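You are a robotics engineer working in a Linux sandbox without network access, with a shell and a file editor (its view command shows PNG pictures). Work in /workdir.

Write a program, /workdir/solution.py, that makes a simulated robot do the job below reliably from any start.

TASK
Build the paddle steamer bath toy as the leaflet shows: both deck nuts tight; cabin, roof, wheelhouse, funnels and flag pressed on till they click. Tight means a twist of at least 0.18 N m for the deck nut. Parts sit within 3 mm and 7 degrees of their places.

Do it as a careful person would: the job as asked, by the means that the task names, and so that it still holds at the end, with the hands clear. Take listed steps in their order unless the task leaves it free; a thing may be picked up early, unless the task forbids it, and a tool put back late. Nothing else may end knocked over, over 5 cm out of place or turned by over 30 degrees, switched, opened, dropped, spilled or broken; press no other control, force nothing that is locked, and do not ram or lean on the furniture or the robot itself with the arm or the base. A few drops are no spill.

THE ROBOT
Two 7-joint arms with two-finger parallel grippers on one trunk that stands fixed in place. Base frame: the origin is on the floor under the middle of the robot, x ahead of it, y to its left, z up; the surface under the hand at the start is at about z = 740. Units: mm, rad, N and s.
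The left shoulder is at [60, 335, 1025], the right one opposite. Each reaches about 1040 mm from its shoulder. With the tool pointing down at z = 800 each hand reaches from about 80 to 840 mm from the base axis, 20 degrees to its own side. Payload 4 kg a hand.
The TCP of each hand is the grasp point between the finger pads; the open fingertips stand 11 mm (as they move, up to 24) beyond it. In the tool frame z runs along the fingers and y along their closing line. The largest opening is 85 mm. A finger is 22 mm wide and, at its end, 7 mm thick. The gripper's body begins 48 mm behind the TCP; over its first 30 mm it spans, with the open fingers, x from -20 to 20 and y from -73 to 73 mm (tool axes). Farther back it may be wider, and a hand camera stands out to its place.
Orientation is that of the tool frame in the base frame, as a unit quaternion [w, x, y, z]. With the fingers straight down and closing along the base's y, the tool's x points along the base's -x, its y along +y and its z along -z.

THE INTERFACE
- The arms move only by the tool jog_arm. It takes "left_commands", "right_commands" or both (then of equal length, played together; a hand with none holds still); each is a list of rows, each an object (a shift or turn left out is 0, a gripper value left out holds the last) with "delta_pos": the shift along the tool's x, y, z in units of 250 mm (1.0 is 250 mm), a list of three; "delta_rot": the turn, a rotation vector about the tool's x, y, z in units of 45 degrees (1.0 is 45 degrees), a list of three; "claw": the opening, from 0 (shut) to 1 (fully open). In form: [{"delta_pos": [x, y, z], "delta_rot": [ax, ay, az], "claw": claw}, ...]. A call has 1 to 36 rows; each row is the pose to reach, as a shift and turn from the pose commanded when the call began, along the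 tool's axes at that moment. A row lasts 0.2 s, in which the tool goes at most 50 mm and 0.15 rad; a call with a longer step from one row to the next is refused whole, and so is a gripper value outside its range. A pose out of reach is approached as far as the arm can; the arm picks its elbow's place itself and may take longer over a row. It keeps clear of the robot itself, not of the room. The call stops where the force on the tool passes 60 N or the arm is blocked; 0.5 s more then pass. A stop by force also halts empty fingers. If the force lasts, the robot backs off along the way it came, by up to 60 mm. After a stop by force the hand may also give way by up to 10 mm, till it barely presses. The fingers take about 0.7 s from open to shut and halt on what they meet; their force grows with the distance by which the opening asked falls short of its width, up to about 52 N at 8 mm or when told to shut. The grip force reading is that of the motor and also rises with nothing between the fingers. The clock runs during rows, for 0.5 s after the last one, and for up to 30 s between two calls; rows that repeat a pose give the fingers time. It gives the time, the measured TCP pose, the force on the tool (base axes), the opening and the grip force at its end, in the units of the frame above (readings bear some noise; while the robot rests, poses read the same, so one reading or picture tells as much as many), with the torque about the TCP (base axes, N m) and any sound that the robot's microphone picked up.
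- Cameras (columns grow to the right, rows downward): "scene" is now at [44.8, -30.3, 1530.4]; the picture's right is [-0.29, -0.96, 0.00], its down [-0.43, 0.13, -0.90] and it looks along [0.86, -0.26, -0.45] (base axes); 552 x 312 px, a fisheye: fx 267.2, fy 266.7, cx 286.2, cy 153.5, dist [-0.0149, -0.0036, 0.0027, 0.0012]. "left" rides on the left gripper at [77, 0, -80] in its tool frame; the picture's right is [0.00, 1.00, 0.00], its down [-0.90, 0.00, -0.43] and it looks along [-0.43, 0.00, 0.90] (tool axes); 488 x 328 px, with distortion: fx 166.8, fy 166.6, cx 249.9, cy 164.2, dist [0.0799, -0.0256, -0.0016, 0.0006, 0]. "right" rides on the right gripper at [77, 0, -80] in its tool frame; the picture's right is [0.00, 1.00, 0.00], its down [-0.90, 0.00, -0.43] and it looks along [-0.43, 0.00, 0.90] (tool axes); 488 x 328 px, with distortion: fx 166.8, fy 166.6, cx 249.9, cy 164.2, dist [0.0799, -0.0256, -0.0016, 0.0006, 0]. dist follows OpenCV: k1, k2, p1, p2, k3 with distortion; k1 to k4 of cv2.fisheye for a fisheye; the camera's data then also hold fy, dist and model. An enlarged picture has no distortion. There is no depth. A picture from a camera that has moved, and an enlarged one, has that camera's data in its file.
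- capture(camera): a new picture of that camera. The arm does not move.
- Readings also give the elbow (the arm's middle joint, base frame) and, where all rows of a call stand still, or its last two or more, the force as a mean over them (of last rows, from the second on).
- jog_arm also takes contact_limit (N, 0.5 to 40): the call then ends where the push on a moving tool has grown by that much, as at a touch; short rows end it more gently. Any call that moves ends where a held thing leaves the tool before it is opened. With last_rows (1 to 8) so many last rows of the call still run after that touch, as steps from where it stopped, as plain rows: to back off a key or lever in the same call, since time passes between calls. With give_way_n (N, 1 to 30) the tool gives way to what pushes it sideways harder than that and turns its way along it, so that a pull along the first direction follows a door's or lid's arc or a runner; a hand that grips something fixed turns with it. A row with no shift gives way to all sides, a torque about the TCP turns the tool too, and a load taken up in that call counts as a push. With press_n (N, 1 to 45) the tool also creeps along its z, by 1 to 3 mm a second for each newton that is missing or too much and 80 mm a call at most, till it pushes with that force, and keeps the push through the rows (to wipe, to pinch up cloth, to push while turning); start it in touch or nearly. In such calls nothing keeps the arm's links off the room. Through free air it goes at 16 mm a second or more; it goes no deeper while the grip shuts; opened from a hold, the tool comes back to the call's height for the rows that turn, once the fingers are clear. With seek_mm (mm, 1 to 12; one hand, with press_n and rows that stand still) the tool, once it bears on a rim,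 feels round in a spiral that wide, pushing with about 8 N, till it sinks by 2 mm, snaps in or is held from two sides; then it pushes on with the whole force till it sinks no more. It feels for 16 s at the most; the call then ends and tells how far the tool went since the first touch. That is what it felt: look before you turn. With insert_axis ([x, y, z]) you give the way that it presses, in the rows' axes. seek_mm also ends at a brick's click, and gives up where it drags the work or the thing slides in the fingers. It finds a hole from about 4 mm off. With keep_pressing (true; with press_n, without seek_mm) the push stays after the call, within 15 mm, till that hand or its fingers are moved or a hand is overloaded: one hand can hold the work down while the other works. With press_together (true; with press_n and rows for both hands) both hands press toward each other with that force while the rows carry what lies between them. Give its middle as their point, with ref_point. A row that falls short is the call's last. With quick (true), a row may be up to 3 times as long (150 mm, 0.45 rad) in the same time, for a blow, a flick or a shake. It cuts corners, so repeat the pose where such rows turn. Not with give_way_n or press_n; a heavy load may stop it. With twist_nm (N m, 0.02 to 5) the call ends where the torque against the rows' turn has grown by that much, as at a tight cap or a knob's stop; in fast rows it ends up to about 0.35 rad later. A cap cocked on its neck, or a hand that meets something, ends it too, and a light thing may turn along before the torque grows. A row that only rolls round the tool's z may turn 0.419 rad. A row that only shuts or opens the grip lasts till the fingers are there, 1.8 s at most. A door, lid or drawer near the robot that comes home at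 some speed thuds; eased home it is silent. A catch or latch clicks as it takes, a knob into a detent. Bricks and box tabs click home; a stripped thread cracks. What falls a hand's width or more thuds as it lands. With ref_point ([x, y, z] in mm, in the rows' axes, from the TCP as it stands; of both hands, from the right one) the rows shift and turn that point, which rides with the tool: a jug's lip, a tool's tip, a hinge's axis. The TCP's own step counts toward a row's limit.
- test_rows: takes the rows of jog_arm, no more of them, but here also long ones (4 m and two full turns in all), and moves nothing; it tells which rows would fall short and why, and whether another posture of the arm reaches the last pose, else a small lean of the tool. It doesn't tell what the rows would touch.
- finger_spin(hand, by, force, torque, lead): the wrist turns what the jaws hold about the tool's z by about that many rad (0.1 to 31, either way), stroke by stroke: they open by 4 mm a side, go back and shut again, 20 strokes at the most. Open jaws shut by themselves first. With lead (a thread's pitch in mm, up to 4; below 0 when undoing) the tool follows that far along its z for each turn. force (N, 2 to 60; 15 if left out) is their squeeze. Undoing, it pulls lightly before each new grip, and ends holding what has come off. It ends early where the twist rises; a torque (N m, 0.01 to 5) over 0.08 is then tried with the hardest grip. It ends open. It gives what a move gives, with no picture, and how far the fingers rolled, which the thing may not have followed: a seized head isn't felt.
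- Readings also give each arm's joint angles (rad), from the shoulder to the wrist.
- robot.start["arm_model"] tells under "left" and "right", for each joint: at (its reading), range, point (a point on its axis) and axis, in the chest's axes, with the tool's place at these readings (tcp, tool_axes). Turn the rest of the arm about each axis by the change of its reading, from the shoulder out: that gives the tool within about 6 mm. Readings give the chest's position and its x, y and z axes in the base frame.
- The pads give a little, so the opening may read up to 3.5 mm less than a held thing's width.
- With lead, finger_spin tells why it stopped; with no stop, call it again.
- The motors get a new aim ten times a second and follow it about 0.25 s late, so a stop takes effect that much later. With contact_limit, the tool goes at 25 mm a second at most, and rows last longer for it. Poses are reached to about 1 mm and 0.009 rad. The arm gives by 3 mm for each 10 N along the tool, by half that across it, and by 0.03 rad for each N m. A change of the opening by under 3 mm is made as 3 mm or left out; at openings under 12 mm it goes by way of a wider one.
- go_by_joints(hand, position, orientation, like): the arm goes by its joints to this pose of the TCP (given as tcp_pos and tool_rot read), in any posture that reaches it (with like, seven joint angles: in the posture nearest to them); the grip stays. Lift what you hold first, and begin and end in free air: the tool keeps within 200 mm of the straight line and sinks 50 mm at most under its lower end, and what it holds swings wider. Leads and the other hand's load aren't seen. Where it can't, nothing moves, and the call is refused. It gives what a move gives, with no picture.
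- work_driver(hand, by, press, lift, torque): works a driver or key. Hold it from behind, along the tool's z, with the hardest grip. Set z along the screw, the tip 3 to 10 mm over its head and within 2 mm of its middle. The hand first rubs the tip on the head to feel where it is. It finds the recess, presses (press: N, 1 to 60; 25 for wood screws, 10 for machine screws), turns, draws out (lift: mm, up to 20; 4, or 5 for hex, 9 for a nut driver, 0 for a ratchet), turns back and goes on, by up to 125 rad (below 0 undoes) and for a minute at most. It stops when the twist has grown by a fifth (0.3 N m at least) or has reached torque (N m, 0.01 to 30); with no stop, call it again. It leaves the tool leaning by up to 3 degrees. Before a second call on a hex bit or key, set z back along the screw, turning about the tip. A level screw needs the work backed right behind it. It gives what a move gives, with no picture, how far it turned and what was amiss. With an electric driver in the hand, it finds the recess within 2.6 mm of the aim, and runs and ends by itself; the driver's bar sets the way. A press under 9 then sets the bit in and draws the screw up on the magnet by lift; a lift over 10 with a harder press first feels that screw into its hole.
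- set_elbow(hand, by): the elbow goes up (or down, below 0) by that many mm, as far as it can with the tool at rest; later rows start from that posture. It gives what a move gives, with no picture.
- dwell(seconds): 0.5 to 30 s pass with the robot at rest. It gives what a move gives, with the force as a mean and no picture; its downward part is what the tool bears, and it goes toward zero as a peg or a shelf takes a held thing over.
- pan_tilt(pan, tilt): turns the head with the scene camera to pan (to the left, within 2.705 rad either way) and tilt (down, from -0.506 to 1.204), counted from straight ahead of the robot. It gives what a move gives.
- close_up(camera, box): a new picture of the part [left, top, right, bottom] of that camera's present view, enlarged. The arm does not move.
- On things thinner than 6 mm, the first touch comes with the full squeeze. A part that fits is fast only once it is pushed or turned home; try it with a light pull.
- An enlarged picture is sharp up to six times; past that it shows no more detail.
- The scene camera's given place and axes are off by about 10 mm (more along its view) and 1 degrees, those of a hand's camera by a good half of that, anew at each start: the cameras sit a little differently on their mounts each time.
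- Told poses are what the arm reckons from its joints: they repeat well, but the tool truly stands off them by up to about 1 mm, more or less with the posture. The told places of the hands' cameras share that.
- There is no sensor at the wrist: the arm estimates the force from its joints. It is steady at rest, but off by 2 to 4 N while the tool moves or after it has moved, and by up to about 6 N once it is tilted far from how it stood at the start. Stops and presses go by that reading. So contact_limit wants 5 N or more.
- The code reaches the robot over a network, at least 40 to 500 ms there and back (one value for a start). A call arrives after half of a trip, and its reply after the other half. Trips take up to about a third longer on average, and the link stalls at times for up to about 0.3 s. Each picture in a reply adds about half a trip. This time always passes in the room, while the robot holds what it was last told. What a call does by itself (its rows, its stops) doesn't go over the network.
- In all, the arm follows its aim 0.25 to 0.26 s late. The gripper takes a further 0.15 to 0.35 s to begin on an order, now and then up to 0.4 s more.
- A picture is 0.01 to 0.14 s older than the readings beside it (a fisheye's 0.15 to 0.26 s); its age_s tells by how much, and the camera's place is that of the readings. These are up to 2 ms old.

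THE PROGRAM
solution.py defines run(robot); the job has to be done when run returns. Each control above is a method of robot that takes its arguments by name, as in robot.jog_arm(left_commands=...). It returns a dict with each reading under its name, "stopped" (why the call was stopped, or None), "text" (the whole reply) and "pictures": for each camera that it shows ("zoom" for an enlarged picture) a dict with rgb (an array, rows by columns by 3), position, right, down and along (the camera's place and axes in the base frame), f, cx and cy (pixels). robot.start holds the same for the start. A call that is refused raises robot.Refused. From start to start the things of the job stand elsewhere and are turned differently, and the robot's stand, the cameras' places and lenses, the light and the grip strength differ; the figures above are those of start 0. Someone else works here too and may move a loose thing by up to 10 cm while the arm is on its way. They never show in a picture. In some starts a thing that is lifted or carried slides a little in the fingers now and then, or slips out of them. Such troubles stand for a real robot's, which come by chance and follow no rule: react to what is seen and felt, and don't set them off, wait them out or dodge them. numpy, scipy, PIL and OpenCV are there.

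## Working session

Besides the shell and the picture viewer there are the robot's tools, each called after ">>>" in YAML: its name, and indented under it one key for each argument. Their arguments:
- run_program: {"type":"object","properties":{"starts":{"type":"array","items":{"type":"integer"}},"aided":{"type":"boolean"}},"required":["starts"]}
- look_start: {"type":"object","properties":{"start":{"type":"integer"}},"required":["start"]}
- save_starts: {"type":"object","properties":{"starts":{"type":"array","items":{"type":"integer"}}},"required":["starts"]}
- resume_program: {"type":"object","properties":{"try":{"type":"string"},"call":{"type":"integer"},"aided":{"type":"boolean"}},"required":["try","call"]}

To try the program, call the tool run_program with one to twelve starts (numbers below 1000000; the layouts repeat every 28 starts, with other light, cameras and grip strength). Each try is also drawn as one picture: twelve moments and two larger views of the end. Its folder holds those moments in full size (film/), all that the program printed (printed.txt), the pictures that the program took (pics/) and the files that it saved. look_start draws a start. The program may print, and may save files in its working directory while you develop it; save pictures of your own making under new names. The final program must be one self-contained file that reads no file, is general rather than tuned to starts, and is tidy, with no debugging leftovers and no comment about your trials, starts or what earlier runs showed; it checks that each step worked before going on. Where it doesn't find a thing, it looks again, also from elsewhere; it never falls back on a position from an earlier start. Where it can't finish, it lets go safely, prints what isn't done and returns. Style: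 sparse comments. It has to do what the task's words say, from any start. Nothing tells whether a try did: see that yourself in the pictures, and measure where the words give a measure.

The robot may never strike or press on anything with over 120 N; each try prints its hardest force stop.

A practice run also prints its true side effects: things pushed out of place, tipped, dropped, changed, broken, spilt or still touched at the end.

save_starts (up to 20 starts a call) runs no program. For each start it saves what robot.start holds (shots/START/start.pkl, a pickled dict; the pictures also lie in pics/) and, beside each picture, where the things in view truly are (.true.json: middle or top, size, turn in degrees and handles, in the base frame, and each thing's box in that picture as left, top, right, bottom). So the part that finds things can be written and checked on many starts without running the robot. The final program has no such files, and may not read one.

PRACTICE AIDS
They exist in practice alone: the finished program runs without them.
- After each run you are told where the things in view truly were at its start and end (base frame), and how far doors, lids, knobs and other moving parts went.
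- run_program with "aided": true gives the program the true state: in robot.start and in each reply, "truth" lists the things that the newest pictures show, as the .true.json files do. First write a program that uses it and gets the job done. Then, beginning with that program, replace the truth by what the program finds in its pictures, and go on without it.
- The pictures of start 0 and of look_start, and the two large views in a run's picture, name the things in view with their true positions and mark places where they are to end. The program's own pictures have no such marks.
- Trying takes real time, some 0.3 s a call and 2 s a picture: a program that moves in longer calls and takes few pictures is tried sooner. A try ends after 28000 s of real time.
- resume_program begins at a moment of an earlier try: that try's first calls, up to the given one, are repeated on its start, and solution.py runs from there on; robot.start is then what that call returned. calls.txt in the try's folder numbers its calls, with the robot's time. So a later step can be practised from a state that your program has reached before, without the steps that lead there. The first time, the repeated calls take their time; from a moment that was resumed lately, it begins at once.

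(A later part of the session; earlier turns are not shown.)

```bash
cd /workdir && python3 st.py 037 && wc -l src/*.py
```

```text
227 L3 ..| cabi pr *45 | roof H#269(0.88 3mm 0d) pr *32 | whee stage [fingers missed wheelhouse] | whee H#295(0.86 6mm 1d) pr *32 | funn stage pr *20 | funn S3.04 pr *20 | mast | bask | flag H#439(0.73 1mm 4d) ri * | rudd stage ri T [The steamer is built.]
307 L27 ..| cabi pr *32 | roof H#252(0.87 4mm 0d) pr *32 | whee *20 | funn pr *20 | funn pr *32 | mast | bask | flag stage [fingers missed flag] | flag H#432(0.66 1mm 4d) ri pr * | rudd [The steamer is built.]
311 L3 ..| cabi pr *32 | roof H#243(0.89 3mm 0d) pr *32 | whee stage [fingers missed wheelhouse] | whee pr *20 | funn stage pr *20 | funn pr *32 | mast | bask | flag ri pr *20 | rudd stage ri T [The steamer is built.]
312 L4 H#52(0.87 2mm 1d) | bloc | axle | deck [left arm stopped in row 6 (left hand): held thing left tool;] | deck [left arm stopped in row 7 (left hand): held thing left tool;] | deck | nut sc | nut sc | cabi stage H#273(0.65 2mm 2d) pr *32 | roof H#315(0.75 3mm 0d) pr *45 | whee pr *32 | funn pr *32 | funn pr *20 | mast | bask | flag H#491(0.63 1mm 5d) ri pr *20 | rudd stage ri [The steamer is built.]
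330 L22 ..| cabi stage H#178(0.75 4mm 7d) pr *32 | roof stage H#229(0.76 3mm 0d) stage H#242(0.90 3mm 1d) stage H#255(0.83 4mm 0d) stage H#270(0.76 3mm 0d) [no grasp brings cabin roof to its place] | roof stage H#283(0.82 3mm 0d) stage H#296(0.88 3mm 0d) stage H#311(0.84 4mm 0d) stage H#325(0.87 3mm 0d) [no grasp brings cabin roof to its place] | roof stage H#342(0.84 4mm 0d) stage H#353(0.80 4mm 0d) stage H#367(0.78 3mm 0d) stage H#380(0.81 3mm 0d) [no grasp brings cabin roof to its place] | roof stage H#395(0.92 3mm 0d) stage H#408(0.80 3mm 0d) stage H#423(0.87 4mm 0d) stage H#436(0.86 3mm 0d) [Stopped: no grasp brings cabin roof to its place. Not done: ]
340 L4 | bloc H#89(0.55 8mm 0d) | axle | deck | nut sc | nut sc | cabi stage pr *32 | roof H#289(0.86 3mm 0d) pr *45 | whee pr *32 | funn pr *20 | funn pr *20 | mast | bask H#445(0.96 2mm 1d) | flag ri pr *20 | rudd stage H#517(0.90 1mm 4d) H#527(0.79 1mm 3d) ri [The steamer is built.]
351 L15 stage ..| cabi pr *45 | roof H#268(0.90 3mm 0d) pr *32 | whee pr *32 | funn pr *20 | funn pr *20 | mast | bask | flag ri pr *20 | rudd H#467(0.85 0mm 3d) H#470(0.90 0mm 4d) ri [The steamer is built.]
357 L21 ..| cabi pr *32 | roof H#260(0.92 4mm 0d) pr *45 | whee S1.29 pr *45 | funn S2.24 pr *32 | funn *12 S1.31 | mast | bask | flag ri pr *20 | rudd H#474(0.94 1mm 3d) ri [The steamer is built.]
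   226 src/a_geom.py
   232 src/b_parts.py
   341 src/c_vision.py
   239 src/d_robot.py
   221 src/e_plan.py
   423 src/f_work.py
   273 src/g_build.py
    88 src/z_dev.py
  2043 total
```

```bash
cd /workdir && grep -n -i "roof" runs/037_start330/log.txt | cut -c1-260 | head -80
```

```text
29:#26 spot cabin roof 0.76 1.00 <754.8 -205.3 743.8 h -90.1 0.5 -74.4>
499:#219 ACTION bring cabin roof 989.4
500:#219 plan cabin roof right False 24.9 52 66 66 [754.5 -211.3 765.7 0.01 0.00 0.00 90.8] [754.0 -230.0 765.9 -0.00 0.00 0.00 135.0]
503:#224 spot cabin roof 0.85 1.00 <765.2 -209.9 743.9 h -89.7 0.5 -139.0>
504:#226 refine cabin roof 0.85 <765.2 -210.0 743.7 h -89.7 0.1 -107.1> 0.85 <765.2 -209.9 743.9 h -89.7 0.6 -141.4>
505:#226 plan cabin roof right False 25.1 52 66 66 [765.2 -210.0 765.6 0.00 -0.00 0.00 90.3] [744.0 -450.0 761.9 0.00 -0.00 0.00 -45.0]
509:#228 refine cabin roof 0.84 <765.3 -210.3 743.8 h -89.7 0.2 -112.4> 0.84 <765.3 -210.2 743.9 h -89.7 0.4 -138.0>
521:#232 spot cabin roof 0.75 1.00 <743.5 -449.6 739.9 h 134.9 0.7 98.6>
522:#234 refine cabin roof 0.77 <743.4 -449.4 739.5 h 134.9 0.1 120.6> 0.76 <743.5 -449.5 739.9 h 134.9 0.7 95.8>
523:#234 plan cabin roof right False 24.5 52 66 66 [743.4 -449.3 761.4 -0.00 -0.00 -0.00 -45.1] [744.0 -450.0 761.9 0.00 0.00 0.00 45.0]
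525:#237 spot cabin roof 0.77 1.00 <743.6 -449.4 739.6 h 134.9 0.6 105.1>
526:#239 refine cabin roof 0.78 <743.6 -449.3 739.5 h 134.9 0.1 123.3> 0.76 <743.6 -449.4 739.6 h 134.9 0.6 103.9>
527:#239 plan cabin roof right False 24.5 52 66 66 [743.5 -449.3 761.4 -0.00 -0.00 -0.00 -45.1] [744.0 -450.0 761.9 0.00 0.00 0.00 45.0]
531:#241 refine cabin roof 0.79 <743.6 -449.4 740.0 h 134.8 0.2 126.7> 0.77 <743.7 -449.4 740.2 h 134.8 0.5 124.1>
542:#245 spot cabin roof 0.92 1.00 <744.3 -449.5 740.3 h -134.7 0.5 -161.8>
543:#247 refine cabin roof 0.91 <744.1 -449.6 739.9 h -134.7 0.1 -144.5> 0.91 <744.3 -449.4 740.5 h -134.7 0.6 -163.2>
544:#247 plan cabin roof right False 24.6 52 66 66 [744.0 -449.6 761.8 0.00 -0.00 0.00 45.3] [744.0 -450.0 761.9 0.00 0.00 0.00 45.0]
546:#250 spot cabin roof 0.91 1.00 <744.4 -449.4 740.2 h -134.7 0.5 -156.9>
547:#252 refine cabin roof 0.91 <744.3 -449.5 739.8 h -134.7 0.1 -143.5> 0.90 <744.5 -449.3 740.4 h -134.7 0.6 -158.6>
548:#252 plan cabin roof right False 24.6 52 66 66 [744.2 -449.5 761.7 0.00 -0.00 0.00 45.3] [744.0 -450.0 761.9 -0.00 -0.00 -0.00 -90.0]
552:#254 refine cabin roof 0.90 <744.2 -449.5 740.1 h -134.7 0.2 -140.5> 0.90 <744.2 -449.5 740.1 h -134.7 0.3 -146.9>
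563:#259 spot cabin roof 0.87 1.00 <744.7 -450.6 740.2 h 89.7 0.4 33.9>
564:#261 refine cabin roof 0.85 <744.8 -450.5 740.1 h 89.7 0.0 46.8> 0.85 <744.7 -450.6 740.2 h 89.7 0.4 32.8>
565:#261 plan cabin roof right False 24.5 52 66 66 [744.8 -450.5 762.0 -0.00 0.00 0.00 -90.3] [744.0 -450.0 761.9 0.00 0.00 0.00 90.0]
567:#265 spot cabin roof 0.89 1.00 <744.8 -450.5 740.1 h 89.7 0.4 34.6>
568:#267 refine cabin roof 0.89 <744.9 -450.5 740.1 h 89.6 0.0 48.9> 0.89 <744.8 -450.6 740.2 h 89.7 0.4 34.7>
569:#267 plan cabin roof right False 24.5 52 66 66 [744.9 -450.5 761.9 -0.00 0.00 0.00 -90.4] [744.0 -450.0 761.9 0.00 -0.00 0.00 -45.0]
573:#269 refine cabin roof 0.84 <744.9 -450.1 740.2 h 89.6 0.1 37.3> 0.86 <744.9 -450.2 740.3 h 89.6 0.4 23.8>
584:#273 spot cabin roof 0.74 1.00 <743.4 -450.0 739.6 h 135.3 0.8 110.6>
585:#275 refine cabin roof 0.76 <743.4 -449.8 739.3 h 135.3 0.2 124.3> 0.74 <743.4 -449.9 739.5 h 135.3 0.8 106.5>
586:!! Trying again: no grasp brings the cabin roof to its place
587:#275 ACTION bring cabin roof 1139.7
588:#275 plan cabin roof right False 24.5 52 66 66 [743.3 -449.7 761.2 -0.00 -0.00 -0.00 -44.7] [744.0 -450.0 761.9 -0.00 -0.00 -0.00 -135.0]
590:#278 spot cabin roof 0.71 1.00 <743.2 -449.8 739.6 h 135.3 0.6 94.9>
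591:#280 refine cabin roof 0.71 <743.2 -449.7 739.5 h 135.3 0.1 122.5> 0.71 <743.3 -449.9 739.8 h 135.3 0.7 95.4>
592:#280 plan cabin roof right False 24.5 52 66 66 [743.2 -449.7 761.4 -0.00 -0.00 -0.00 -44.7] [744.0 -450.0 761.9 0.00 -0.00 0.00 -45.0]
596:#282 refine cabin roof 0.76 <743.4 -449.8 740.2 h 135.2 0.2 132.6> 0.76 <743.4 -449.8 740.4 h 135.2 0.4 124.3>
607:#286 spot cabin roof 0.76 1.00 <744.1 -449.7 739.6 h 135.3 0.9 98.2>
608:#288 refine cabin roof 0.78 <744.0 -449.5 739.3 h 135.3 0.2 120.5> 0.76 <744.1 -449.7 739.4 h 135.3 0.9 92.3>
609:#288 plan cabin roof right False 24.5 52 66 66 [744.0 -449.5 761.2 -0.00 -0.00 -0.00 -44.7] [744.0 -450.0 761.9 0.00 0.00 0.00 90.0]
611:#291 spot cabin roof 0.74 1.00 <744.2 -450.0 739.9 h 135.3 0.7 112.7>
612:#293 refine cabin roof 0.72 <744.2 -449.9 739.7 h 135.3 0.1 125.6> 0.73 <744.2 -450.0 739.8 h 135.3 0.7 110.7>
613:#293 plan cabin roof right False 24.5 52 66 66 [744.2 -449.9 761.5 -0.00 -0.00 -0.00 -44.7] [744.0 -450.0 761.9 -0.00 -0.00 -0.00 -135.0]
617:#295 refine cabin roof 0.74 <744.2 -449.7 740.0 h 135.1 0.1 144.7> 0.76 <744.2 -449.7 740.1 h 135.2 0.3 148.4>
628:#299 spot cabin roof 0.80 1.00 <744.0 -449.2 739.8 h 44.7 0.8 25.1>
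629:#301 refine cabin roof 0.79 <744.2 -449.0 739.5 h 44.8 0.2 47.9> 0.80 <744.0 -449.1 739.8 h 44.7 0.8 22.8>
630:#301 plan cabin roof right False 24.5 52 66 66 [744.2 -448.9 761.4 -0.00 0.00 0.00 -135.2] [744.0 -450.0 761.9 0.00 0.00 0.00 45.0]
632:#306 spot cabin roof 0.82 1.00 <744.0 -449.3 739.7 h 44.7 0.7 39.5>
633:#308 refine cabin roof 0.81 <744.2 -449.1 739.5 h 44.7 0.2 49.5> 0.81 <744.0 -449.4 740.0 h 44.7 0.8 39.7>
634:#308 plan cabin roof right False 24.5 52 66 66 [744.2 -449.1 761.4 -0.00 0.00 0.00 -135.3] [744.0 -450.0 761.9 0.00 -0.00 0.00 -45.0]
638:#310 refine cabin roof 0.79 <744.0 -449.2 740.1 h 44.8 0.3 21.3> 0.82 <743.9 -449.2 740.2 h 44.8 0.6 0.7>
649:#314 spot cabin roof 0.72 1.00 <744.1 -450.1 739.7 h 135.2 0.5 114.5>
650:#316 refine cabin roof 0.72 <744.1 -450.0 739.5 h 135.2 0.1 129.7> 0.72 <744.2 -450.1 739.8 h 135.2 0.5 112.5>
651:#316 plan cabin roof right False 24.4 52 66 66 [744.1 -450.0 761.4 -0.00 -0.00 -0.00 -44.8] [744.0 -450.0 761.9 -0.00 -0.00 -0.00 -135.0]
653:#320 spot cabin roof 0.74 1.00 <744.0 -450.1 739.6 h 135.3 0.8 101.6>
654:#322 refine cabin roof 0.74 <743.9 -450.0 739.3 h 135.3 0.2 125.8> 0.74 <744.0 -450.2 739.6 h 135.3 0.8 99.7>
655:#322 plan cabin roof right False 24.5 52 66 66 [743.9 -450.0 761.2 -0.00 -0.00 -0.00 -44.7] [744.0 -450.0 761.9 -0.00 -0.00 -0.00 -135.0]
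659:#324 refine cabin roof 0.78 <744.1 -450.0 740.1 h 135.1 0.2 136.2> 0.77 <744.2 -450.1 740.2 h 135.1 0.5 135.2>
670:#330 spot cabin roof 0.83 1.00 <743.9 -449.2 739.9 h 44.7 0.8 42.5>
671:#332 refine cabin roof 0.82 <744.0 -449.0 739.5 h 44.8 0.2 43.8> 0.82 <743.8 -449.2 740.0 h 44.7 0.8 30.5>
672:!! Trying again: no grasp brings the cabin roof to its place
673:#332 ACTION bring cabin roof 1270.1
674:#332 plan cabin roof right False 24.5 52 66 66 [744.1 -449.0 761.4 -0.00 0.00 0.00 -135.2] [744.0 -450.0 761.9 -0.00 -0.00 -0.00 -90.0]
676:#337 spot cabin roof 0.83 1.00 <743.9 -449.1 739.9 h 44.7 0.8 41.1>
677:#339 refine cabin roof 0.82 <744.1 -449.0 739.5 h 44.8 0.2 49.7> 0.82 <743.9 -449.1 739.8 h 44.7 0.8 35.7>
678:#339 plan cabin roof right False 24.5 52 66 66 [744.1 -448.9 761.3 -0.00 0.00 0.00 -135.2] [744.0 -450.0 761.9 0.00 0.00 0.00 90.0]
682:#341 refine cabin roof 0.81 <744.1 -449.1 739.9 h 44.8 0.3 28.2> 0.81 <744.0 -449.1 740.0 h 44.8 0.5 6.6>
694:#344 spot cabin roof 0.86 1.00 <744.2 -448.5 740.1 h -89.5 0.5 -100.2>
695:#346 refine cabin roof 0.86 <744.2 -448.6 739.9 h -89.5 0.2 -89.9> 0.85 <744.2 -448.2 740.5 h -89.5 0.7 -99.9>
696:#346 plan cabin roof right False 24.5 52 66 66 [744.2 -448.7 761.7 0.00 0.00 0.00 90.5] [674.0 -450.0 761.9 -0.00 -0.00 -0.00 -90.0]
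698:#348 spot cabin roof 0.85 1.00 <744.4 -448.4 740.4 h -89.5 0.6 -91.2>
699:#350 refine cabin roof 0.84 <744.3 -448.6 739.9 h -89.5 0.1 -88.1> 0.84 <744.4 -448.2 740.8 h -89.5 0.7 -93.6>
700:#350 plan cabin roof right False 24.5 52 66 66 [744.4 -448.6 761.8 0.00 0.00 0.00 90.5] [674.0 -450.0 761.9 -0.00 -0.00 -0.00 -90.0]
704:#352 refine cabin roof 0.79 <744.4 -448.7 740.3 h -89.5 0.1 -129.8> 0.85 <744.5 -448.9 740.3 h -89.5 0.5 -134.9>
716:#357 spot cabin roof 0.90 1.00 <673.3 -449.5 739.8 h 90.0 0.6 80.0>
717:#359 refine cabin roof 0.90 <673.4 -449.4 739.7 h 90.0 0.1 83.5> 0.90 <673.3 -449.5 739.8 h 90.0 0.6 77.6>
718:#359 plan cabin roof right False 24.5 52 66 66 [673.4 -449.4 761.6 -0.00 0.00 0.00 -90.0] [744.0 -450.0 761.9 0.00 0.00 0.00 45.0]
720:#362 spot cabin roof 0.87 1.00 <673.5 -449.7 740.3 h 89.9 0.3 41.9>
721:#364 refine cabin roof 0.86 <673.5 -449.6 740.3 h 89.9 0.0 62.8> 0.86 <673.5 -449.8 740.6 h 89.9 0.4 42.6>
722:#364 plan cabin roof right False 24.5 52 66 66 [673.6 -449.6 762.2 -0.00 0.00 0.00 -90.1] [744.0 -450.0 761.9 0.00 -0.00 0.00 -45.0]
```

```bash
cd /workdir && cat src/e_plan.py && cat src/b_parts.py
```

```text
# ---------------------------------------------------------------- what lies where, and how to move it

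HOVER, BERTH_GAP = 50, 12
FOOTPRINT = Model([(None, p) for p in (np.vstack([level(PLAN, 0), level(PLAN, 60)]), box(1, 59, -69, 69, 0, 60),
                                       box(135, 180, -12, 12, 0, 60))], spacing=9)


class Part:
    def __init__(self, kind):
        self.kind, self.pose, self.lost_at, self.failed_grasps = kind, None, None, []
        # Once the part is on the boat: where it belongs, and whether it has clicked or is tight.
        self.seat, self.fast = None, False

    @property
    def centre(self):
        return apply(self.pose, self.kind.model.centre)

    @property
    def corners(self):
        return apply(self.pose, self.kind.model.corners)

    def lose(self):
        self.lost_at, self.pose, self.seat = self.centre, None, None


class Bench:
    def __init__(self):
        self.top, self.area = 740.0, np.array([480.0, 1080, -680, 680])
        self.leaflet, self.boat = Part(LEAFLET), Part(HULL)
        self.trays = [Part(GREEN_TRAY), Part(GREY_TRAY)]
        self.loose = [Part(step.kind) for step in sorted(STEPS, key=lambda step: -step.kind.model.radius)]
        self.built, self.berth = [(HULL, np.eye(4))], None

    def floor(self, point):
        inside = any(within(apply(inv(t.pose), point), (-143, 143, -118, 118)) for t in self.trays if t.pose is not None)
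        return self.top + TRAY_FLOOR * inside

    def ground(self, model, pose):
        """The floor under a part, taken from the part itself where it rests on it."""
        floor, lowest = self.floor(apply(pose, model.centre)), apply(pose, model.corners)[:, 2].min()
        return lowest if lowest < floor + 2.5 else floor

    def things(self, *without):
        return [(p.kind.obstacle, p.pose) for p in [self.leaflet, self.boat, *self.trays, *self.loose]
                if p.pose is not None and p not in without]

    def cloud(self, *without):
        return np.vstack([apply(pose, model.cloud) for model, pose in self.things(*without)] + [np.zeros((1, 3))])

    def move_boat(self, pose):
        change, self.boat.pose = pose @ inv(self.boat.pose), pose
        for part in self.loose:
            if part.seat is not None:
                part.pose, part.seat = change @ part.pose, change @ part.seat

    def attach(self, part, place):
        self.loose.remove(part)
        self.built.insert(0 if part.kind is DECK else len(self.built), (part.kind, place))
        # Parts with play say nothing about where the boat is.
        solids = [(None if kind in (AXLE, BALLAST) else colour, apply(at, p)) for kind, at in self.built for colour, p in kind.model.solids]
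        marks = [(colour, apply(at, p)) for kind, at in self.built for colour, p in kind.model.marks]
        grasps = [g._replace(tool=at @ g.tool) for kind, at in self.built if kind in (BALLAST, DECK, CABIN) for g in kind.grasps]
        rounding = np.concatenate([kind.model.rounding for kind, _ in self.built])
        self.boat.kind = Kind("boat", Model(solids, marks, 3, rounding), grasps=grasps)

    def place_of(self, kind):
        return next(place for built, place in self.built if built is kind)

    def berths(self, left, right):
        """Places for the hull where each arm can work on its end, each with its cost."""
        scenery = KDTree(self.cloud(self.boat, *self.loose)[:, :2])
        middle = self.area[2:].mean()
        berths = []
        for x, y, yaw in itertools.product(range(65, 190, 15), range(-130, 131, 10), range(-150, -74, 15)):
            pose = shift(self.area[0] + x, middle + y, self.boat.pose[2, 3]) @ rz(yaw)
            outline = apply(pose, FOOTPRINT.cloud)[:, :2]
            spots = apply(pose, [(x, 0, 0) for x in (MAST_X, *STUDS, 15)])
            far_left, far_right = (norm((spots - arm.shoulder)[:, :2], axis=1) for arm in (left, right))
            if outline[:, 0].min() < self.area[0] - 5 or max(*far_left[:2], far_right[2], min(far_left[3], far_right[3])) > 685:
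                continue
            gap = scenery.query(outline, distance_upper_bound=30)[0].min()
            if gap > 10:
                gaps = np.array([*self.gaps(pose).values(), 60])
                berths.append((pose, ramp(far_right, 640, 780) @ [1, 1, 2, 2] + ramp(far_left[3], 640, 780) + ((yaw + 120) / 45) ** 2
                               + ramp(gap, 25, 10) + 3 * ramp(gaps.min(), 55, 10) + 3 * np.sum(gaps < BERTH_GAP)
                               + 1.5 * ramp(spots[:, 0].min() - self.area[0], 100, 40) + ramp(far_left[0], 650, 685)))
        if not berths:
            raise Setback("there is no room for the hull")
        return sorted(berths, key=lambda berth: berth[1])[:60]

    def gaps(self, berth):
        return {p: FOOTPRINT.clearance(berth, apply(p.pose, p.kind.model.cloud[::5]), 60) for p in self.loose if p.pose is not None}

    def in_the_way(self, berth):
        return [part for part, gap in self.gaps(berth).items() if gap < BERTH_GAP]

    def free_spots(self, part, arms, berth):
        """A few roomy places off the berth to put a part down, each with its cost."""
        places = grid(np.arange(self.area[0] + 60, 760, 10), range(-450, 451, 10), [0])
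        cloud = np.vstack([self.cloud(part), apply(berth, FOOTPRINT.cloud)])
        room = KDTree(cloud[:, :2]).query(places[:, :2])[0] - part.kind.model.radius
        elbow_room = KDTree(cloud[cloud[:, 2] > self.top + 25, :2]).query(places[:, :2])[0]
        cost = np.where(room > 5, 2 * ramp(room, 30, 5) + 1.5 * ramp(elbow_room, 130, 30) + ramp(places[:, 0] - self.area[0], 120, 60), np.inf)
        far = [norm((places - arm.shoulder)[:, :2], axis=1) for arm in arms]
        spots = []
        for reach in (np.maximum(*far), far[1], far[1], far[0]):
            best = np.argmin(cost + 3 * ramp(reach, 600, 850))
            if np.isfinite(cost[best]):
                spots.append((shift(*places[best, :2], self.floor(places[best])), cost[best]))
                cost[norm(places - places[best], axis=1) < 70] = np.inf
        return spots


Move = collections.namedtuple("Move", "cost arm grasp target opening release final")


class Planner:
    """Chooses the arm, the grasp and the target for moving one part. may_brush: the fingertips may touch what lies against it."""

    def __init__(self, bench, arms, part, most_slant=93, keep_off=(), more_grasps=(), may_brush=False):
        self.bench, self.arms, self.part, self.kind, self.most_slant = bench, arms, part, part.kind, most_slant
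        self.cloud = np.vstack([bench.cloud(part), *keep_off])
        if may_brush:
            self.cloud = self.cloud[norm(self.cloud - part.centre, axis=1) > 40]
        self.grasps = [*self.kind.grasps, *more_grasps]
        self.tools, self.widths, self.costs, self.finals = map(np.array, zip(*self.grasps))
        self.rooms, self.encloses = {}, functools.cache(self._encloses)

    def effort(self, arm, tools, widths, floor):
        """Cost of tool poses as far as the arm and the surface go."""
        cost = np.full(len(tools), np.inf)
        fine = np.zeros(len(tools), bool)
        for width in set(widths):
            corners = gripper(width + 6).corners
            heights = tools[widths == width, 2, :3] @ corners.T - np.where(corners[:, 2] < -30, 6, 0.1)
            fine[widths == width] = heights.min(1) + (tools[:, 2, 3] - floor)[widths == width] > 0
        fine &= (tools[:, 2, 2] < -np.cos(np.radians(self.most_slant))) & (np.abs(tools[:, 2, 1]) < 0.5)
        if fine.any():
            tools, again = np.unique(tools[fine].round(4) + 0.0, axis=0, return_inverse=True)
            strain = np.maximum(arm.postures(tools)[0], arm.postures(shift(z=HOVER) @ tools)[0])
            slant = 1.2 * np.arccos(-tools[:, 2, 2]) + 1.5 * np.maximum(-tools[:, 2, 0], 0) + 4 * np.abs(tools[:, 2, 1])
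            cost[fine] = (strain + slant)[again.ravel()]
        return cost

    def room(self, tool, width):
        """Cost of having things close by the fingers, and the opening that suits."""
        key = (width, *tool.round(3).ravel())
        if key not in self.rooms:
            shut = gripper(width + 1).clearance(tool, self.cloud, 5)
            free, opening = 0, width
            for gap in (7, 4.5, 2.5, 1.5):
                if shut > 0.5 and free < min(gap, 4):
                    wider = min(width + 2 * gap, WIDE_OPEN)
                    free, opening = max((free, opening), (gripper(wider).clearance(tool, self.cloud, min(gap, 5)), wider))
            self.rooms[key] = (4 * ramp(free, 5, 0.5) ** 2 if free > 0.5 else np.inf), opening
        return self.rooms[key]

    def _encloses(self, index):
        return gripper(self.widths[index] + 4).clearance(self.tools[index], self.kind.model.cloud, 1) > 0.6

    def options(self, source, targets, final):
        """Rows of (least cost, arm, grasp, target, turn), cheapest first."""
        poses, extras = map(np.array, zip(*targets))
        floors = np.array([self.bench.ground(self.kind.model, pose) for pose in [*poses, source]])
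        rows = [np.zeros((0, 5))]
        for a, arm in enumerate(self.arms):
            picks = source @ self.tools
            cost = self.effort(arm, picks, self.widths, floors[-1]) + np.where(self.finals | (not final), self.costs, np.inf)
            for known, extra in [(arm.tool, -0.4)] + [(tool, 3) for tool in self.part.failed_grasps]:
                cost += extra * ((np.sum(picks[:, :3, :3] * known[:3, :3], (1, 2)) > 2.97) & (norm((picks - known)[:, :2, 3], axis=1) < 15))
            usable = (g for g in np.argsort(cost)
                      if np.isfinite(cost[g]) and self.encloses(g) and np.isfinite(self.room(picks[g], self.widths[g])[0]))
            usable = np.fromiter(itertools.islice(usable, 100), int)
            g, t, k = (i.ravel() for i in np.meshgrid(usable, range(len(poses)), range(len(self.kind.turns))))
            total = cost[g] + extras[t] + self.effort(arm, poses[t] @ self.kind.turns[k] @ self.tools[g], self.widths[g], floors[t])
            rows.append(np.c_[total, np.full(len(g), a), g, t, k][np.isfinite(total)])
        rows = np.vstack(rows)
        return rows[np.argsort(rows[:, 0])]

    def best(self, source, targets, final=True, onward=lambda index: 0, limit=np.inf):
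        move = None
        for least, *indices in self.options(source, targets, final) if targets else ():
            if least >= limit:
                break
            a, g, t, k = map(int, indices)
            grasp, target = self.grasps[g], targets[t][0] @ self.kind.turns[k]
            tight, opening = self.room(source @ grasp.tool, grasp.width)
            if least + tight < limit and least + tight + onward(t) < limit:
                cramped, release = self.room(target @ grasp.tool, grasp.width)
                if least + tight + cramped + onward(t) < limit:
                    limit = least + tight + cramped + onward(t)
                    move = Move(limit, self.arms[a], grasp, target, opening, release, final)
        return move

    def straight_to(self, target):
        return self.best(self.part.pose, [(target, 0)])

    def off(self, berth, onward=lambda pose: 0, limit=np.inf):
        """The best move to a free spot off the berth, if any. onward: the cost of going on from a pose."""
        bench, part = self.bench, self.part
        as_it_lies = shift(*-part.centre[:2], -part.corners[:, 2].min()) @ part.pose
        rests = [(rest, 3) for rest in self.kind.resting_poses(45) if self.kind.steady(rest)]
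        rests += [(shift(z=2) @ turn @ as_it_lies, 6) for turn in ROUND[::3]]
        stages = [(spot @ rest, cost + extra) for spot, cost in bench.free_spots(part, self.arms, berth) for rest, extra in rests]
        floor = max(bench.floor(part.centre), part.corners[:, 2].min())
        planner = Planner(bench, self.arms, part, more_grasps=improvised_grasps(self.kind.model, part.pose, floor))
        return planner.best(part.pose, stages, False, functools.cache(lambda index: onward(stages[index][0])), limit)

    def towards(self, targets):
        """The move to one of the targets, or to a stop on the way that allows a better grasp."""
        direct = self.best(self.part.pose, targets)
        if direct and direct.cost < 8 or self.kind is HULL:
            return direct

        def onward(pose):
            move = self.best(pose, targets)
            return move.cost if move else 20 + lean(pose @ inv(targets[0][0])) / 10

        return self.off(self.bench.boat.pose, onward, direct.cost if direct else np.inf) or direct


# ---------------------------------------------------------------- the kit (x runs from bow to stern)

def inset(outline, by):
    ahead = unit(np.roll(outline, -1, 0) - outline)[:, ::-1] * [-1, 1]
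    behind = np.roll(ahead, 1, 0)
    return outline + (ahead + behind) * by / (1 + np.sum(ahead * behind, 1, keepdims=True))


def walls(bottom, top, height, thickness):
    ribs = np.stack([level(bottom, 0), level(inset(bottom, thickness), 0),
                     level(top, height), level(inset(top, thickness), height)], 1)
    return [np.vstack(pair) for pair in zip(ribs, np.roll(ribs, -1, 0))]


def on_side(azimuth, distance, loop):
    return apply(rz(azimuth) @ shift(0, -distance) @ rx(90), loop)


HALF_PLAN = np.array([(-125, 16), (-100, 32), (-65, 45), (110, 45), (130, 35), (140, 16)], float)
PLAN = np.vstack([[(-140, 0)], HALF_PLAN * [1, -1], HALF_PLAN[::-1]])
STUDS, MAST_X = (-72, 102), -111


def hull_model():
    keel = PLAN * [0.83, 0.86]
    red = [np.vstack([level(keel, 0), level(keel + (PLAN - keel) / 7, 6)]), rod(7.4, 24, 40, 149)]
    for wall in walls(keel, PLAN, 42, 4.1):
        if np.ptp(wall[:, 0]) < 100:
            red.append(wall)
            continue
        fore, aft = wall[wall[:, 0] < 0], wall[wall[:, 0] > 0]
        notch = [fore * [0, 1, 1] + [x, 0, 0] for x in (25.5, 34.5)]
        sill = [np.vstack([rib[:2], rib[:2] + (rib[2:] - rib[:2]) * 29 / 42]) for rib in notch]
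        red += [np.vstack([fore, notch[0]]), np.vstack([aft, notch[1]]), np.vstack(sill)]
    for s in (1, -1):
        red += [box(-56.5, 10.5, 18.4 * s, 21.5 * s, 1, 14), box(-23 + 30.4 * s, -23 + 33.5 * s, -21.5, 21.5, 1, 14)]
    red += [rod(6.1, 1, 42, x) for x in STUDS]
    studs = [("white", lathe([(4.1, 42), (4.1, 57.5), (3, 60)], x)) for x in STUDS]
    return Model([("red", p) for p in red] + studs, [("red", ring(4.65, 40, 149))], 3)


def tray(name, colour, fixtures):
    turns = np.radians([90 * corner + step for corner in range(4) for step in (1, 30, 60, 89)])
    circle = np.c_[np.cos(turns), np.sin(turns)]
    outline = np.sign(circle) * [127, 102] + 18 * circle
    model = Model([(colour, np.vstack([level(inset(outline, 2), 0), level(outline, 11)]))], spacing=5)
    model.sharp[:] = False
    rim = [(colour, p) for p in walls(outline, outline, 11, 4)]
    return Kind(name, model, yaws=30, obstacle=Model(rim + [(None, p) for p in fixtures], spacing=3))


def pinch(centre, width, depth, frames=(np.eye(4),), cost=0.0, final=True, tilts=range(0, 360, 10)):
    """Grasps across the y of each frame, at each tilt, with the fingertips depth beyond centre.

    Only a final grasp may put the part in its place.
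    """
    back = shift(0, 0, depth - tip(width))
    return [Grasp(shift(*centre) @ frame @ ry(tilt) @ rx(180) @ rz(flip) @ back, width, cost, final)
            for frame in frames for tilt in tilts for flip in (0, 180)]


def improvised_grasps(model, pose, floor):
    """Grasps from above on any two opposed bulges of a part as it lies."""
    points = apply(pose, np.vstack([model.cloud, model.points]))
    grasps = []
    for spin, roll in itertools.product(range(0, 180, 10), (0, -8, 8)):
        frame = shift(*apply(pose, model.centre)[:2], floor) @ rz(heading(pose[:3, np.argmin(np.abs(pose[2, :3]))]) + spin) @ rx(roll)
        local = apply(inv(frame), points)
        for aside, height in itertools.product(range(-28, 29, 4), (0.3, 3, 5.5, 8, 12)):
            beyond = np.maximum(np.abs(local[:, 0] - aside) - 10, height + 1 - local[:, 2])
            between, nearby = local[beyond < 0], local[beyond < 2.5, 1]
            if len(between) < 10:
                continue
            low, high = between[:, 1].min(), between[:, 1].max()
            one, other = (between[np.abs(between[:, 1] - side) < 0.5, ::2] for side in (low, high))
            skew = max(norm(one[:, None] - other, axis=2).min() / (high - low + 1), (low - nearby.min()) / 3, (nearby.max() - high) / 3)
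            if 7 < high - low < 72 and skew < 0.25:
                width = round(high - low)
                tool = inv(pose) @ frame @ shift(aside, (low + high) / 2, height + tip(width)) @ rx(180)
                cost = 1.5 + 8 * skew + abs(aside) / 20 + 2 * ramp(between[:, 2].max() - height, 8, 2)
                grasps += [Grasp(tool @ flip, width, cost, False) for flip in HALF_TURN]
    return grasps


class Kind:
    """A sort of thing. turns leave it unchanged; each of downs may point down when it rests."""

    def __init__(self, name, model, turns=(np.eye(4),), downs=((0, 0, -1),), grasps=(), yaws=180, obstacle=None):
        self.name, self.model, self.turns, self.grasps, self.yaws = name, model, np.array(turns), grasps, yaws
        self.obstacle = obstacle or model
        self.paint = model.solids[0][0]
        self.rests = []
        for down in downs:
            rest = twist(np.r_[0, 0, 0, Rotation.align_vectors([[0, 0, -1]], [down])[0].as_rotvec()])
            self.rests.append(shift(*-apply(rest, model.centre)[:2], -apply(rest, model.corners)[:, 2].min()) @ rest)

    def resting_poses(self, step):
        """The different ways to rest at the origin, step degrees apart."""
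        poses = []
        for rest in self.rests:
            folds = np.sum((rest @ self.turns @ inv(rest))[:, 2, 2] > 0.999)
            span = 360 / folds if folds < 8 else step
            poses += [rz(yaw) @ rest for yaw in np.arange(0, span - 1e-6, step) if abs(wrap(yaw)) <= self.yaws]
        return poses

    def rests_as_usual(self, pose):
        return np.max((self.rests[0] @ self.turns)[:, 2, :3] @ pose[2, :3]) > 0.9

    def steady(self, rest):
        corners = apply(rest, self.model.corners)
        return np.ptp(corners[corners[:, 2] < 0.6, :2], axis=0).max() > 0.45 * corners[:, 2].max()

    def settled(self, pose, floor):
        """The resting pose closest to pose."""
        ups = np.vstack([(rest @ self.turns)[:, 2, :3] for rest in self.rests]) @ pose[:3, :3].T
        up, centre = ups[np.argmax(ups[:, 2])], apply(pose, self.model.centre)
        pose = twist(np.r_[centre, unit(np.cross(up, [0, 0, 1])) * np.arccos(min(up[2], 1))]) @ shift(*-centre) @ pose
        return shift(z=floor - apply(pose, self.model.corners)[:, 2].min()) @ pose

    def matched(self, pose, other):
        """Like nearest, but a round part is spun to match exactly."""
        pose = self.nearest(pose, other)
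        return pose @ rz(heading((inv(pose) @ other)[:3, 0])) if len(self.turns) >= len(ROUND) else pose

    def nearest(self, pose, other):
        """Of the poses that look like pose, the one turned least from other."""
        poses = pose @ self.turns
        return poses[np.argmax(np.sum(poses[:, :3, :3] * other[:3, :3], (1, 2)))]


Grasp = collections.namedtuple("Grasp", "tool width cost final")
TRAY_FLOOR = 4
ROUND = [rz(a) for a in range(0, 360, 15)]
ACROSS = ROUND[:12]
HALF_TURN = [rz(0), rz(180)]
END_OR_SIDE = [(0, 0, -1), (1, 0, 0), (0, 0, 1)]
ANY_FACE = [(0, 0, -1), (0, 1, 0), (1, 0, 0), (0, 0, 1)]

MAST_HOLDER = (40, -88)
GREEN_TRAY = tray("green tray", "tray", [
    rod(7, 1, 18, *MAST_HOLDER), rod(7, 1, 40, -98, -86), rod(3, 1, 18, -45, -30), rod(4, 1, 11, -108, -34)])
GREY_TRAY = tray("grey tray", "grey", [box(x - 10, x + 10, y - 2, y + 2, 1, 10) for x in (-12, 102) for y in (-77, -43)])
LEAFLET = Kind("leaflet", Model([("white", apply(ry(30), box(0, 3, -210, 210, 3, 95)))], spacing=6), yaws=30, obstacle=Model(
    [(None, np.vstack([box(2, 195, -217, 217, 0, 1), box(155, 195, -217, 217, 264, 265)]))], spacing=6))

HULL = Kind("hull", hull_model(), grasps=[
    g for s in (1, -1) for g in pinch((6, 41.5 * s, 32), 4, 10, [rx(-8.5 * s)])])
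BALLAST = Kind(
    "ballast block", Model([("grey", box(-30, 30, -18, 18, -13, 13))], rounding=0.8),
    HALF_TURN + [rx(180), ry(180)], ANY_FACE[:3],
    pinch((0, 0, 0), 36, 2) + pinch((0, 0, 0), 26, 2, [rx(90)], 1, False))
AXLE = Kind(
    "paddle wheel axle", Model([("yellow", rod(28.7, 46.8, 67)), ("yellow", rod(28.7, -67, -46.8)),
                                ("white", rod(4.1, -69, 69)), ("white", rod(8.1, -24, 24))]),
    ROUND + [turn @ rx(180) for turn in ROUND], [(1, 0, 0), (0, 0, -1)], pinch((0, 0, 0), 16, 10, ACROSS))
DECK = Kind(
    "deck", Model([("cream", np.vstack([level(inset(PLAN, -0.45), z) for z in (3.5, 4)])), ("cream", box(-31, 61.4, -22.2, 22.2, 3.6, 16)),
                   ("cream", rod(7.6, 3.6, 20, MAST_X)), (None, np.vstack([level(PLAN, z) for z in (0, 3.2)]))],
                  [("cream", ring(4.4, 4, x)) for x in STUDS] + [("cream", ring(4.3, 20, MAST_X))], 3, (0, 0.8, 0, 0)),
    grasps=pinch((15, 0, 10), 44, 4.5) + pinch((-15, 0, 10), 44, 4.5, cost=1))
NUT = Kind(
    "deck nut", Model([("blue", lathe([(13.45, 0), (13.45, 12), (11, 16.4)]))], [("blue", ring(4.5, 0)[::-1])], 1.5),
    ROUND, END_OR_SIDE, pinch((0, 0, 7), 27, 3, ACROSS) + pinch((0, 0, 10), 27, 2.3, ACROSS, 2))
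CABIN = Kind(
    "cabin", Model([("white", box(-50, 50, -26, 26, 0, 30)), ("white", box(-46.1, 46.1, -22.2, 22.2, 2, 36))],
                   [("yellow", on_side(a, 26.4, ring(5, 0, x, 18, 16))) for a in (0, 180) for x in (-33, -11, 11, 33)],
                   rounding=(1.8, 0.3)),
    HALF_TURN, ANY_FACE,
    pinch((0, 0, 16), 52, 6) + pinch((30, 0, 16), 52, 6, cost=1) + pinch((-30, 0, 16), 52, 6, cost=1)
    + pinch((0, 0, 16.3), 57.7, 3.6, [rx(20), rx(-20)], 3, False))
ROOF = Kind(
    "cabin roof", Model([("blue", box(-50, 50, -26, 26, 0, 11)), ("blue", box(-44.1, -22.9, -12.5, 12.5, 2, 19))]
                        + [("blue", lathe([(8, 2), (8, 19.5), (7, 21)], x)) for x in (2, 34)], rounding=(1.5, 1, 0, 0)),
    downs=[(0, 0, -1), (0, 0, 1)],
    grasps=pinch((0, 0, 6), 52, 4.5) + pinch((25, 0, 6), 52, 4.5, cost=1) + pinch((-25, 0, 6), 52, 4.5, cost=1)
    + pinch((2, 0, 16), 16, 3.5, ACROSS[::3], 2))
WHEELHOUSE = Kind(
    "wheelhouse", Model([("yellow", box(-14, 14, -16, 16, 0, 26))],
                        [("yellow", on_side(a + b, d, level([(-w, 13), (w, 13), (w, 22), (-w, 22)], 0.2)))
                         for a, d, w in ((0, 16, 10), (90, 14, 12)) for b in (0, 180)], 1.5, 2),
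    HALF_TURN, ANY_FACE,
    pinch((0, 0, 13), 32, 6) + pinch((0, 0, 13), 28, 6, [rz(90)]) + pinch((0, 0, 13), 26, 6, [rx(90)], 1, False)
    + pinch((0, 0, 13), 39, 6, [rz(15), rz(-15)], 3, False) + pinch((0, 0, 13), 36, 6, [rz(75), rz(105)], 3, False))
FUNNEL = Kind(
    "funnel", Model([("red", rod(11.4, 0, 34.8)), ("dark", rod(12.05, 34.8, 44))],
                    [("dark", ring(8.4, 44)), ("red", ring(8.4, 0)[::-1])], 1.5),
    ROUND, END_OR_SIDE,
    pinch((0, 0, 22), 23, 7, ACROSS) + pinch((0, 0, 33), 24, 7, ACROSS, 0.5) + pinch((0, 0, 22), 23, 3.5, ACROSS, 2))
MAST = Kind(
    "mast", Model([("white", rod(6.2, 15, 60.2)), ("white", lathe([(4.1, 60.2), (4.1, 81.6), (3.4, 82.6)])),
                   ("white", lathe([(3.1, 82.6), (3.1, 97), (2.4, 98)])), ("white", lathe([(3.3, 0), (4.1, 1), (4.1, 15)]))], spacing=1.5),
    ROUND, END_OR_SIDE[:2], pinch((0, 0, 48), 12, 5, ACROSS))
BASKET = Kind(
    "lookout basket", Model([("red", lathe([(10, 0), (12, 2.2), (12.15, 14)]))], [("red", ring(10.1, 14)), ("red", ring(4.5, 0)[::-1])], 1.5),
    ROUND, END_OR_SIDE, pinch((0, 0, 7), 24, 4.5, ACROSS) + pinch((0, 0, 10.5), 24, 3, ACROSS, 0.7))
FLAG = Kind(
    "flag", Model([("green", lathe([(6.15, 0), (6.15, 19.1), (4.15, 22)])),
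                   ("green", np.array([(x, y, z) for y in (1, -1) for x, z in ((5, 4), (5, 20), (26, 12))], float))],
                  [("green", ring(3.4, 0)[::-1])], 1.2),
    downs=[(0, 0, -1), (0.2, 0.98, 0), (0.2, -0.98, 0)],
    grasps=pinch((0, 0, 12), 12, 6) + [
        g for s in (1, -1) for g in pinch((0, 0, 12), 12, 1.4, [rz(90 - 23 * s), rz(90 - 27 * s)], 1, tilts=[-90 * s])])
RUDDER = Kind(
    "rudder", Model([("yellow", lathe([(7.25, 0), (7.25, 14.1), (4.9, 16.1)])), ("yellow", lathe([(2.9, -18), (4.05, -16.7), (4.05, 1)])),
                     ("yellow", box(9.6, 29.9, -1.8, 1.8, -33.8, 2)), ("yellow", box(4, 16, -1.8, 1.8, 0.5, 7))], (), 1.5, (0, 0, 0.9, 0.4)),
    downs=[(0, 0, -1), (0.18, 0.98, 0), (0.18, -0.98, 0)],
    grasps=pinch((1, 0, 12), 14, 2.5) + [
        g for s in (1, -1) for g in pinch((0, 0, 19.3), 14, 5, [rz(90 - 10.2 * s)], 1, tilts=[-90 * s, -80 * s])])
SPOT = Kind("spot to press on", Model([("white", box(-1, 1, -1, 1, -3, -1))]), grasps=[
    Grasp(turn @ ry(tilt) @ shift(-9 * bool(tilt)) @ rx(180) @ flip @ shift(z=-tip(0)), 0, 0, True)
    for turn in ROUND for tilt in range(0, 41, 10) for flip in HALF_TURN])

# entry: how far above its place a part first meets its host. askew: how else it may be set on, to be righted afterwards.
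Step = collections.namedtuple("Step", "kind place host entry fastening askew", defaults=(None, ()))
STEPS = [
    Step(BALLAST, shift(-23, 0, 18), HULL, 9),
    Step(AXLE, shift(30, 0, 33) @ rx(90), HULL, 38),
    Step(DECK, shift(0, 0, 42.3), HULL, 18),
    Step(NUT, shift(STUDS[1], 0, 46.4), HULL, 14, "screw"),
    Step(NUT, shift(STUDS[0], 0, 46.4), HULL, 14, "screw"),
    Step(CABIN, shift(15, 0, 46.7), DECK, 12, "click"),
    Step(ROOF, shift(15, 0, 77.1), CABIN, 6, "click"),
    Step(WHEELHOUSE, shift(-19, 0, 88.2), ROOF, 8, "click"),
    Step(FUNNEL, shift(17, 0, 88.2), ROOF, 10, "click"),
    Step(FUNNEL, shift(49, 0, 88.2), ROOF, 10, "click"),
    Step(MAST, shift(MAST_X, 0, 47.3), DECK, 15),
    Step(BASKET, shift(MAST_X, 0, 107.4), MAST, 38),
    Step(FLAG, shift(MAST_X, 0, 129.3), MAST, 15.4, "click", ROUND[1:]),
    Step(RUDDER, shift(149, 0, 40), HULL, 18, None, [shift(z=8) @ rz(a) for a in range(-105, 106, 15)]),
]
```

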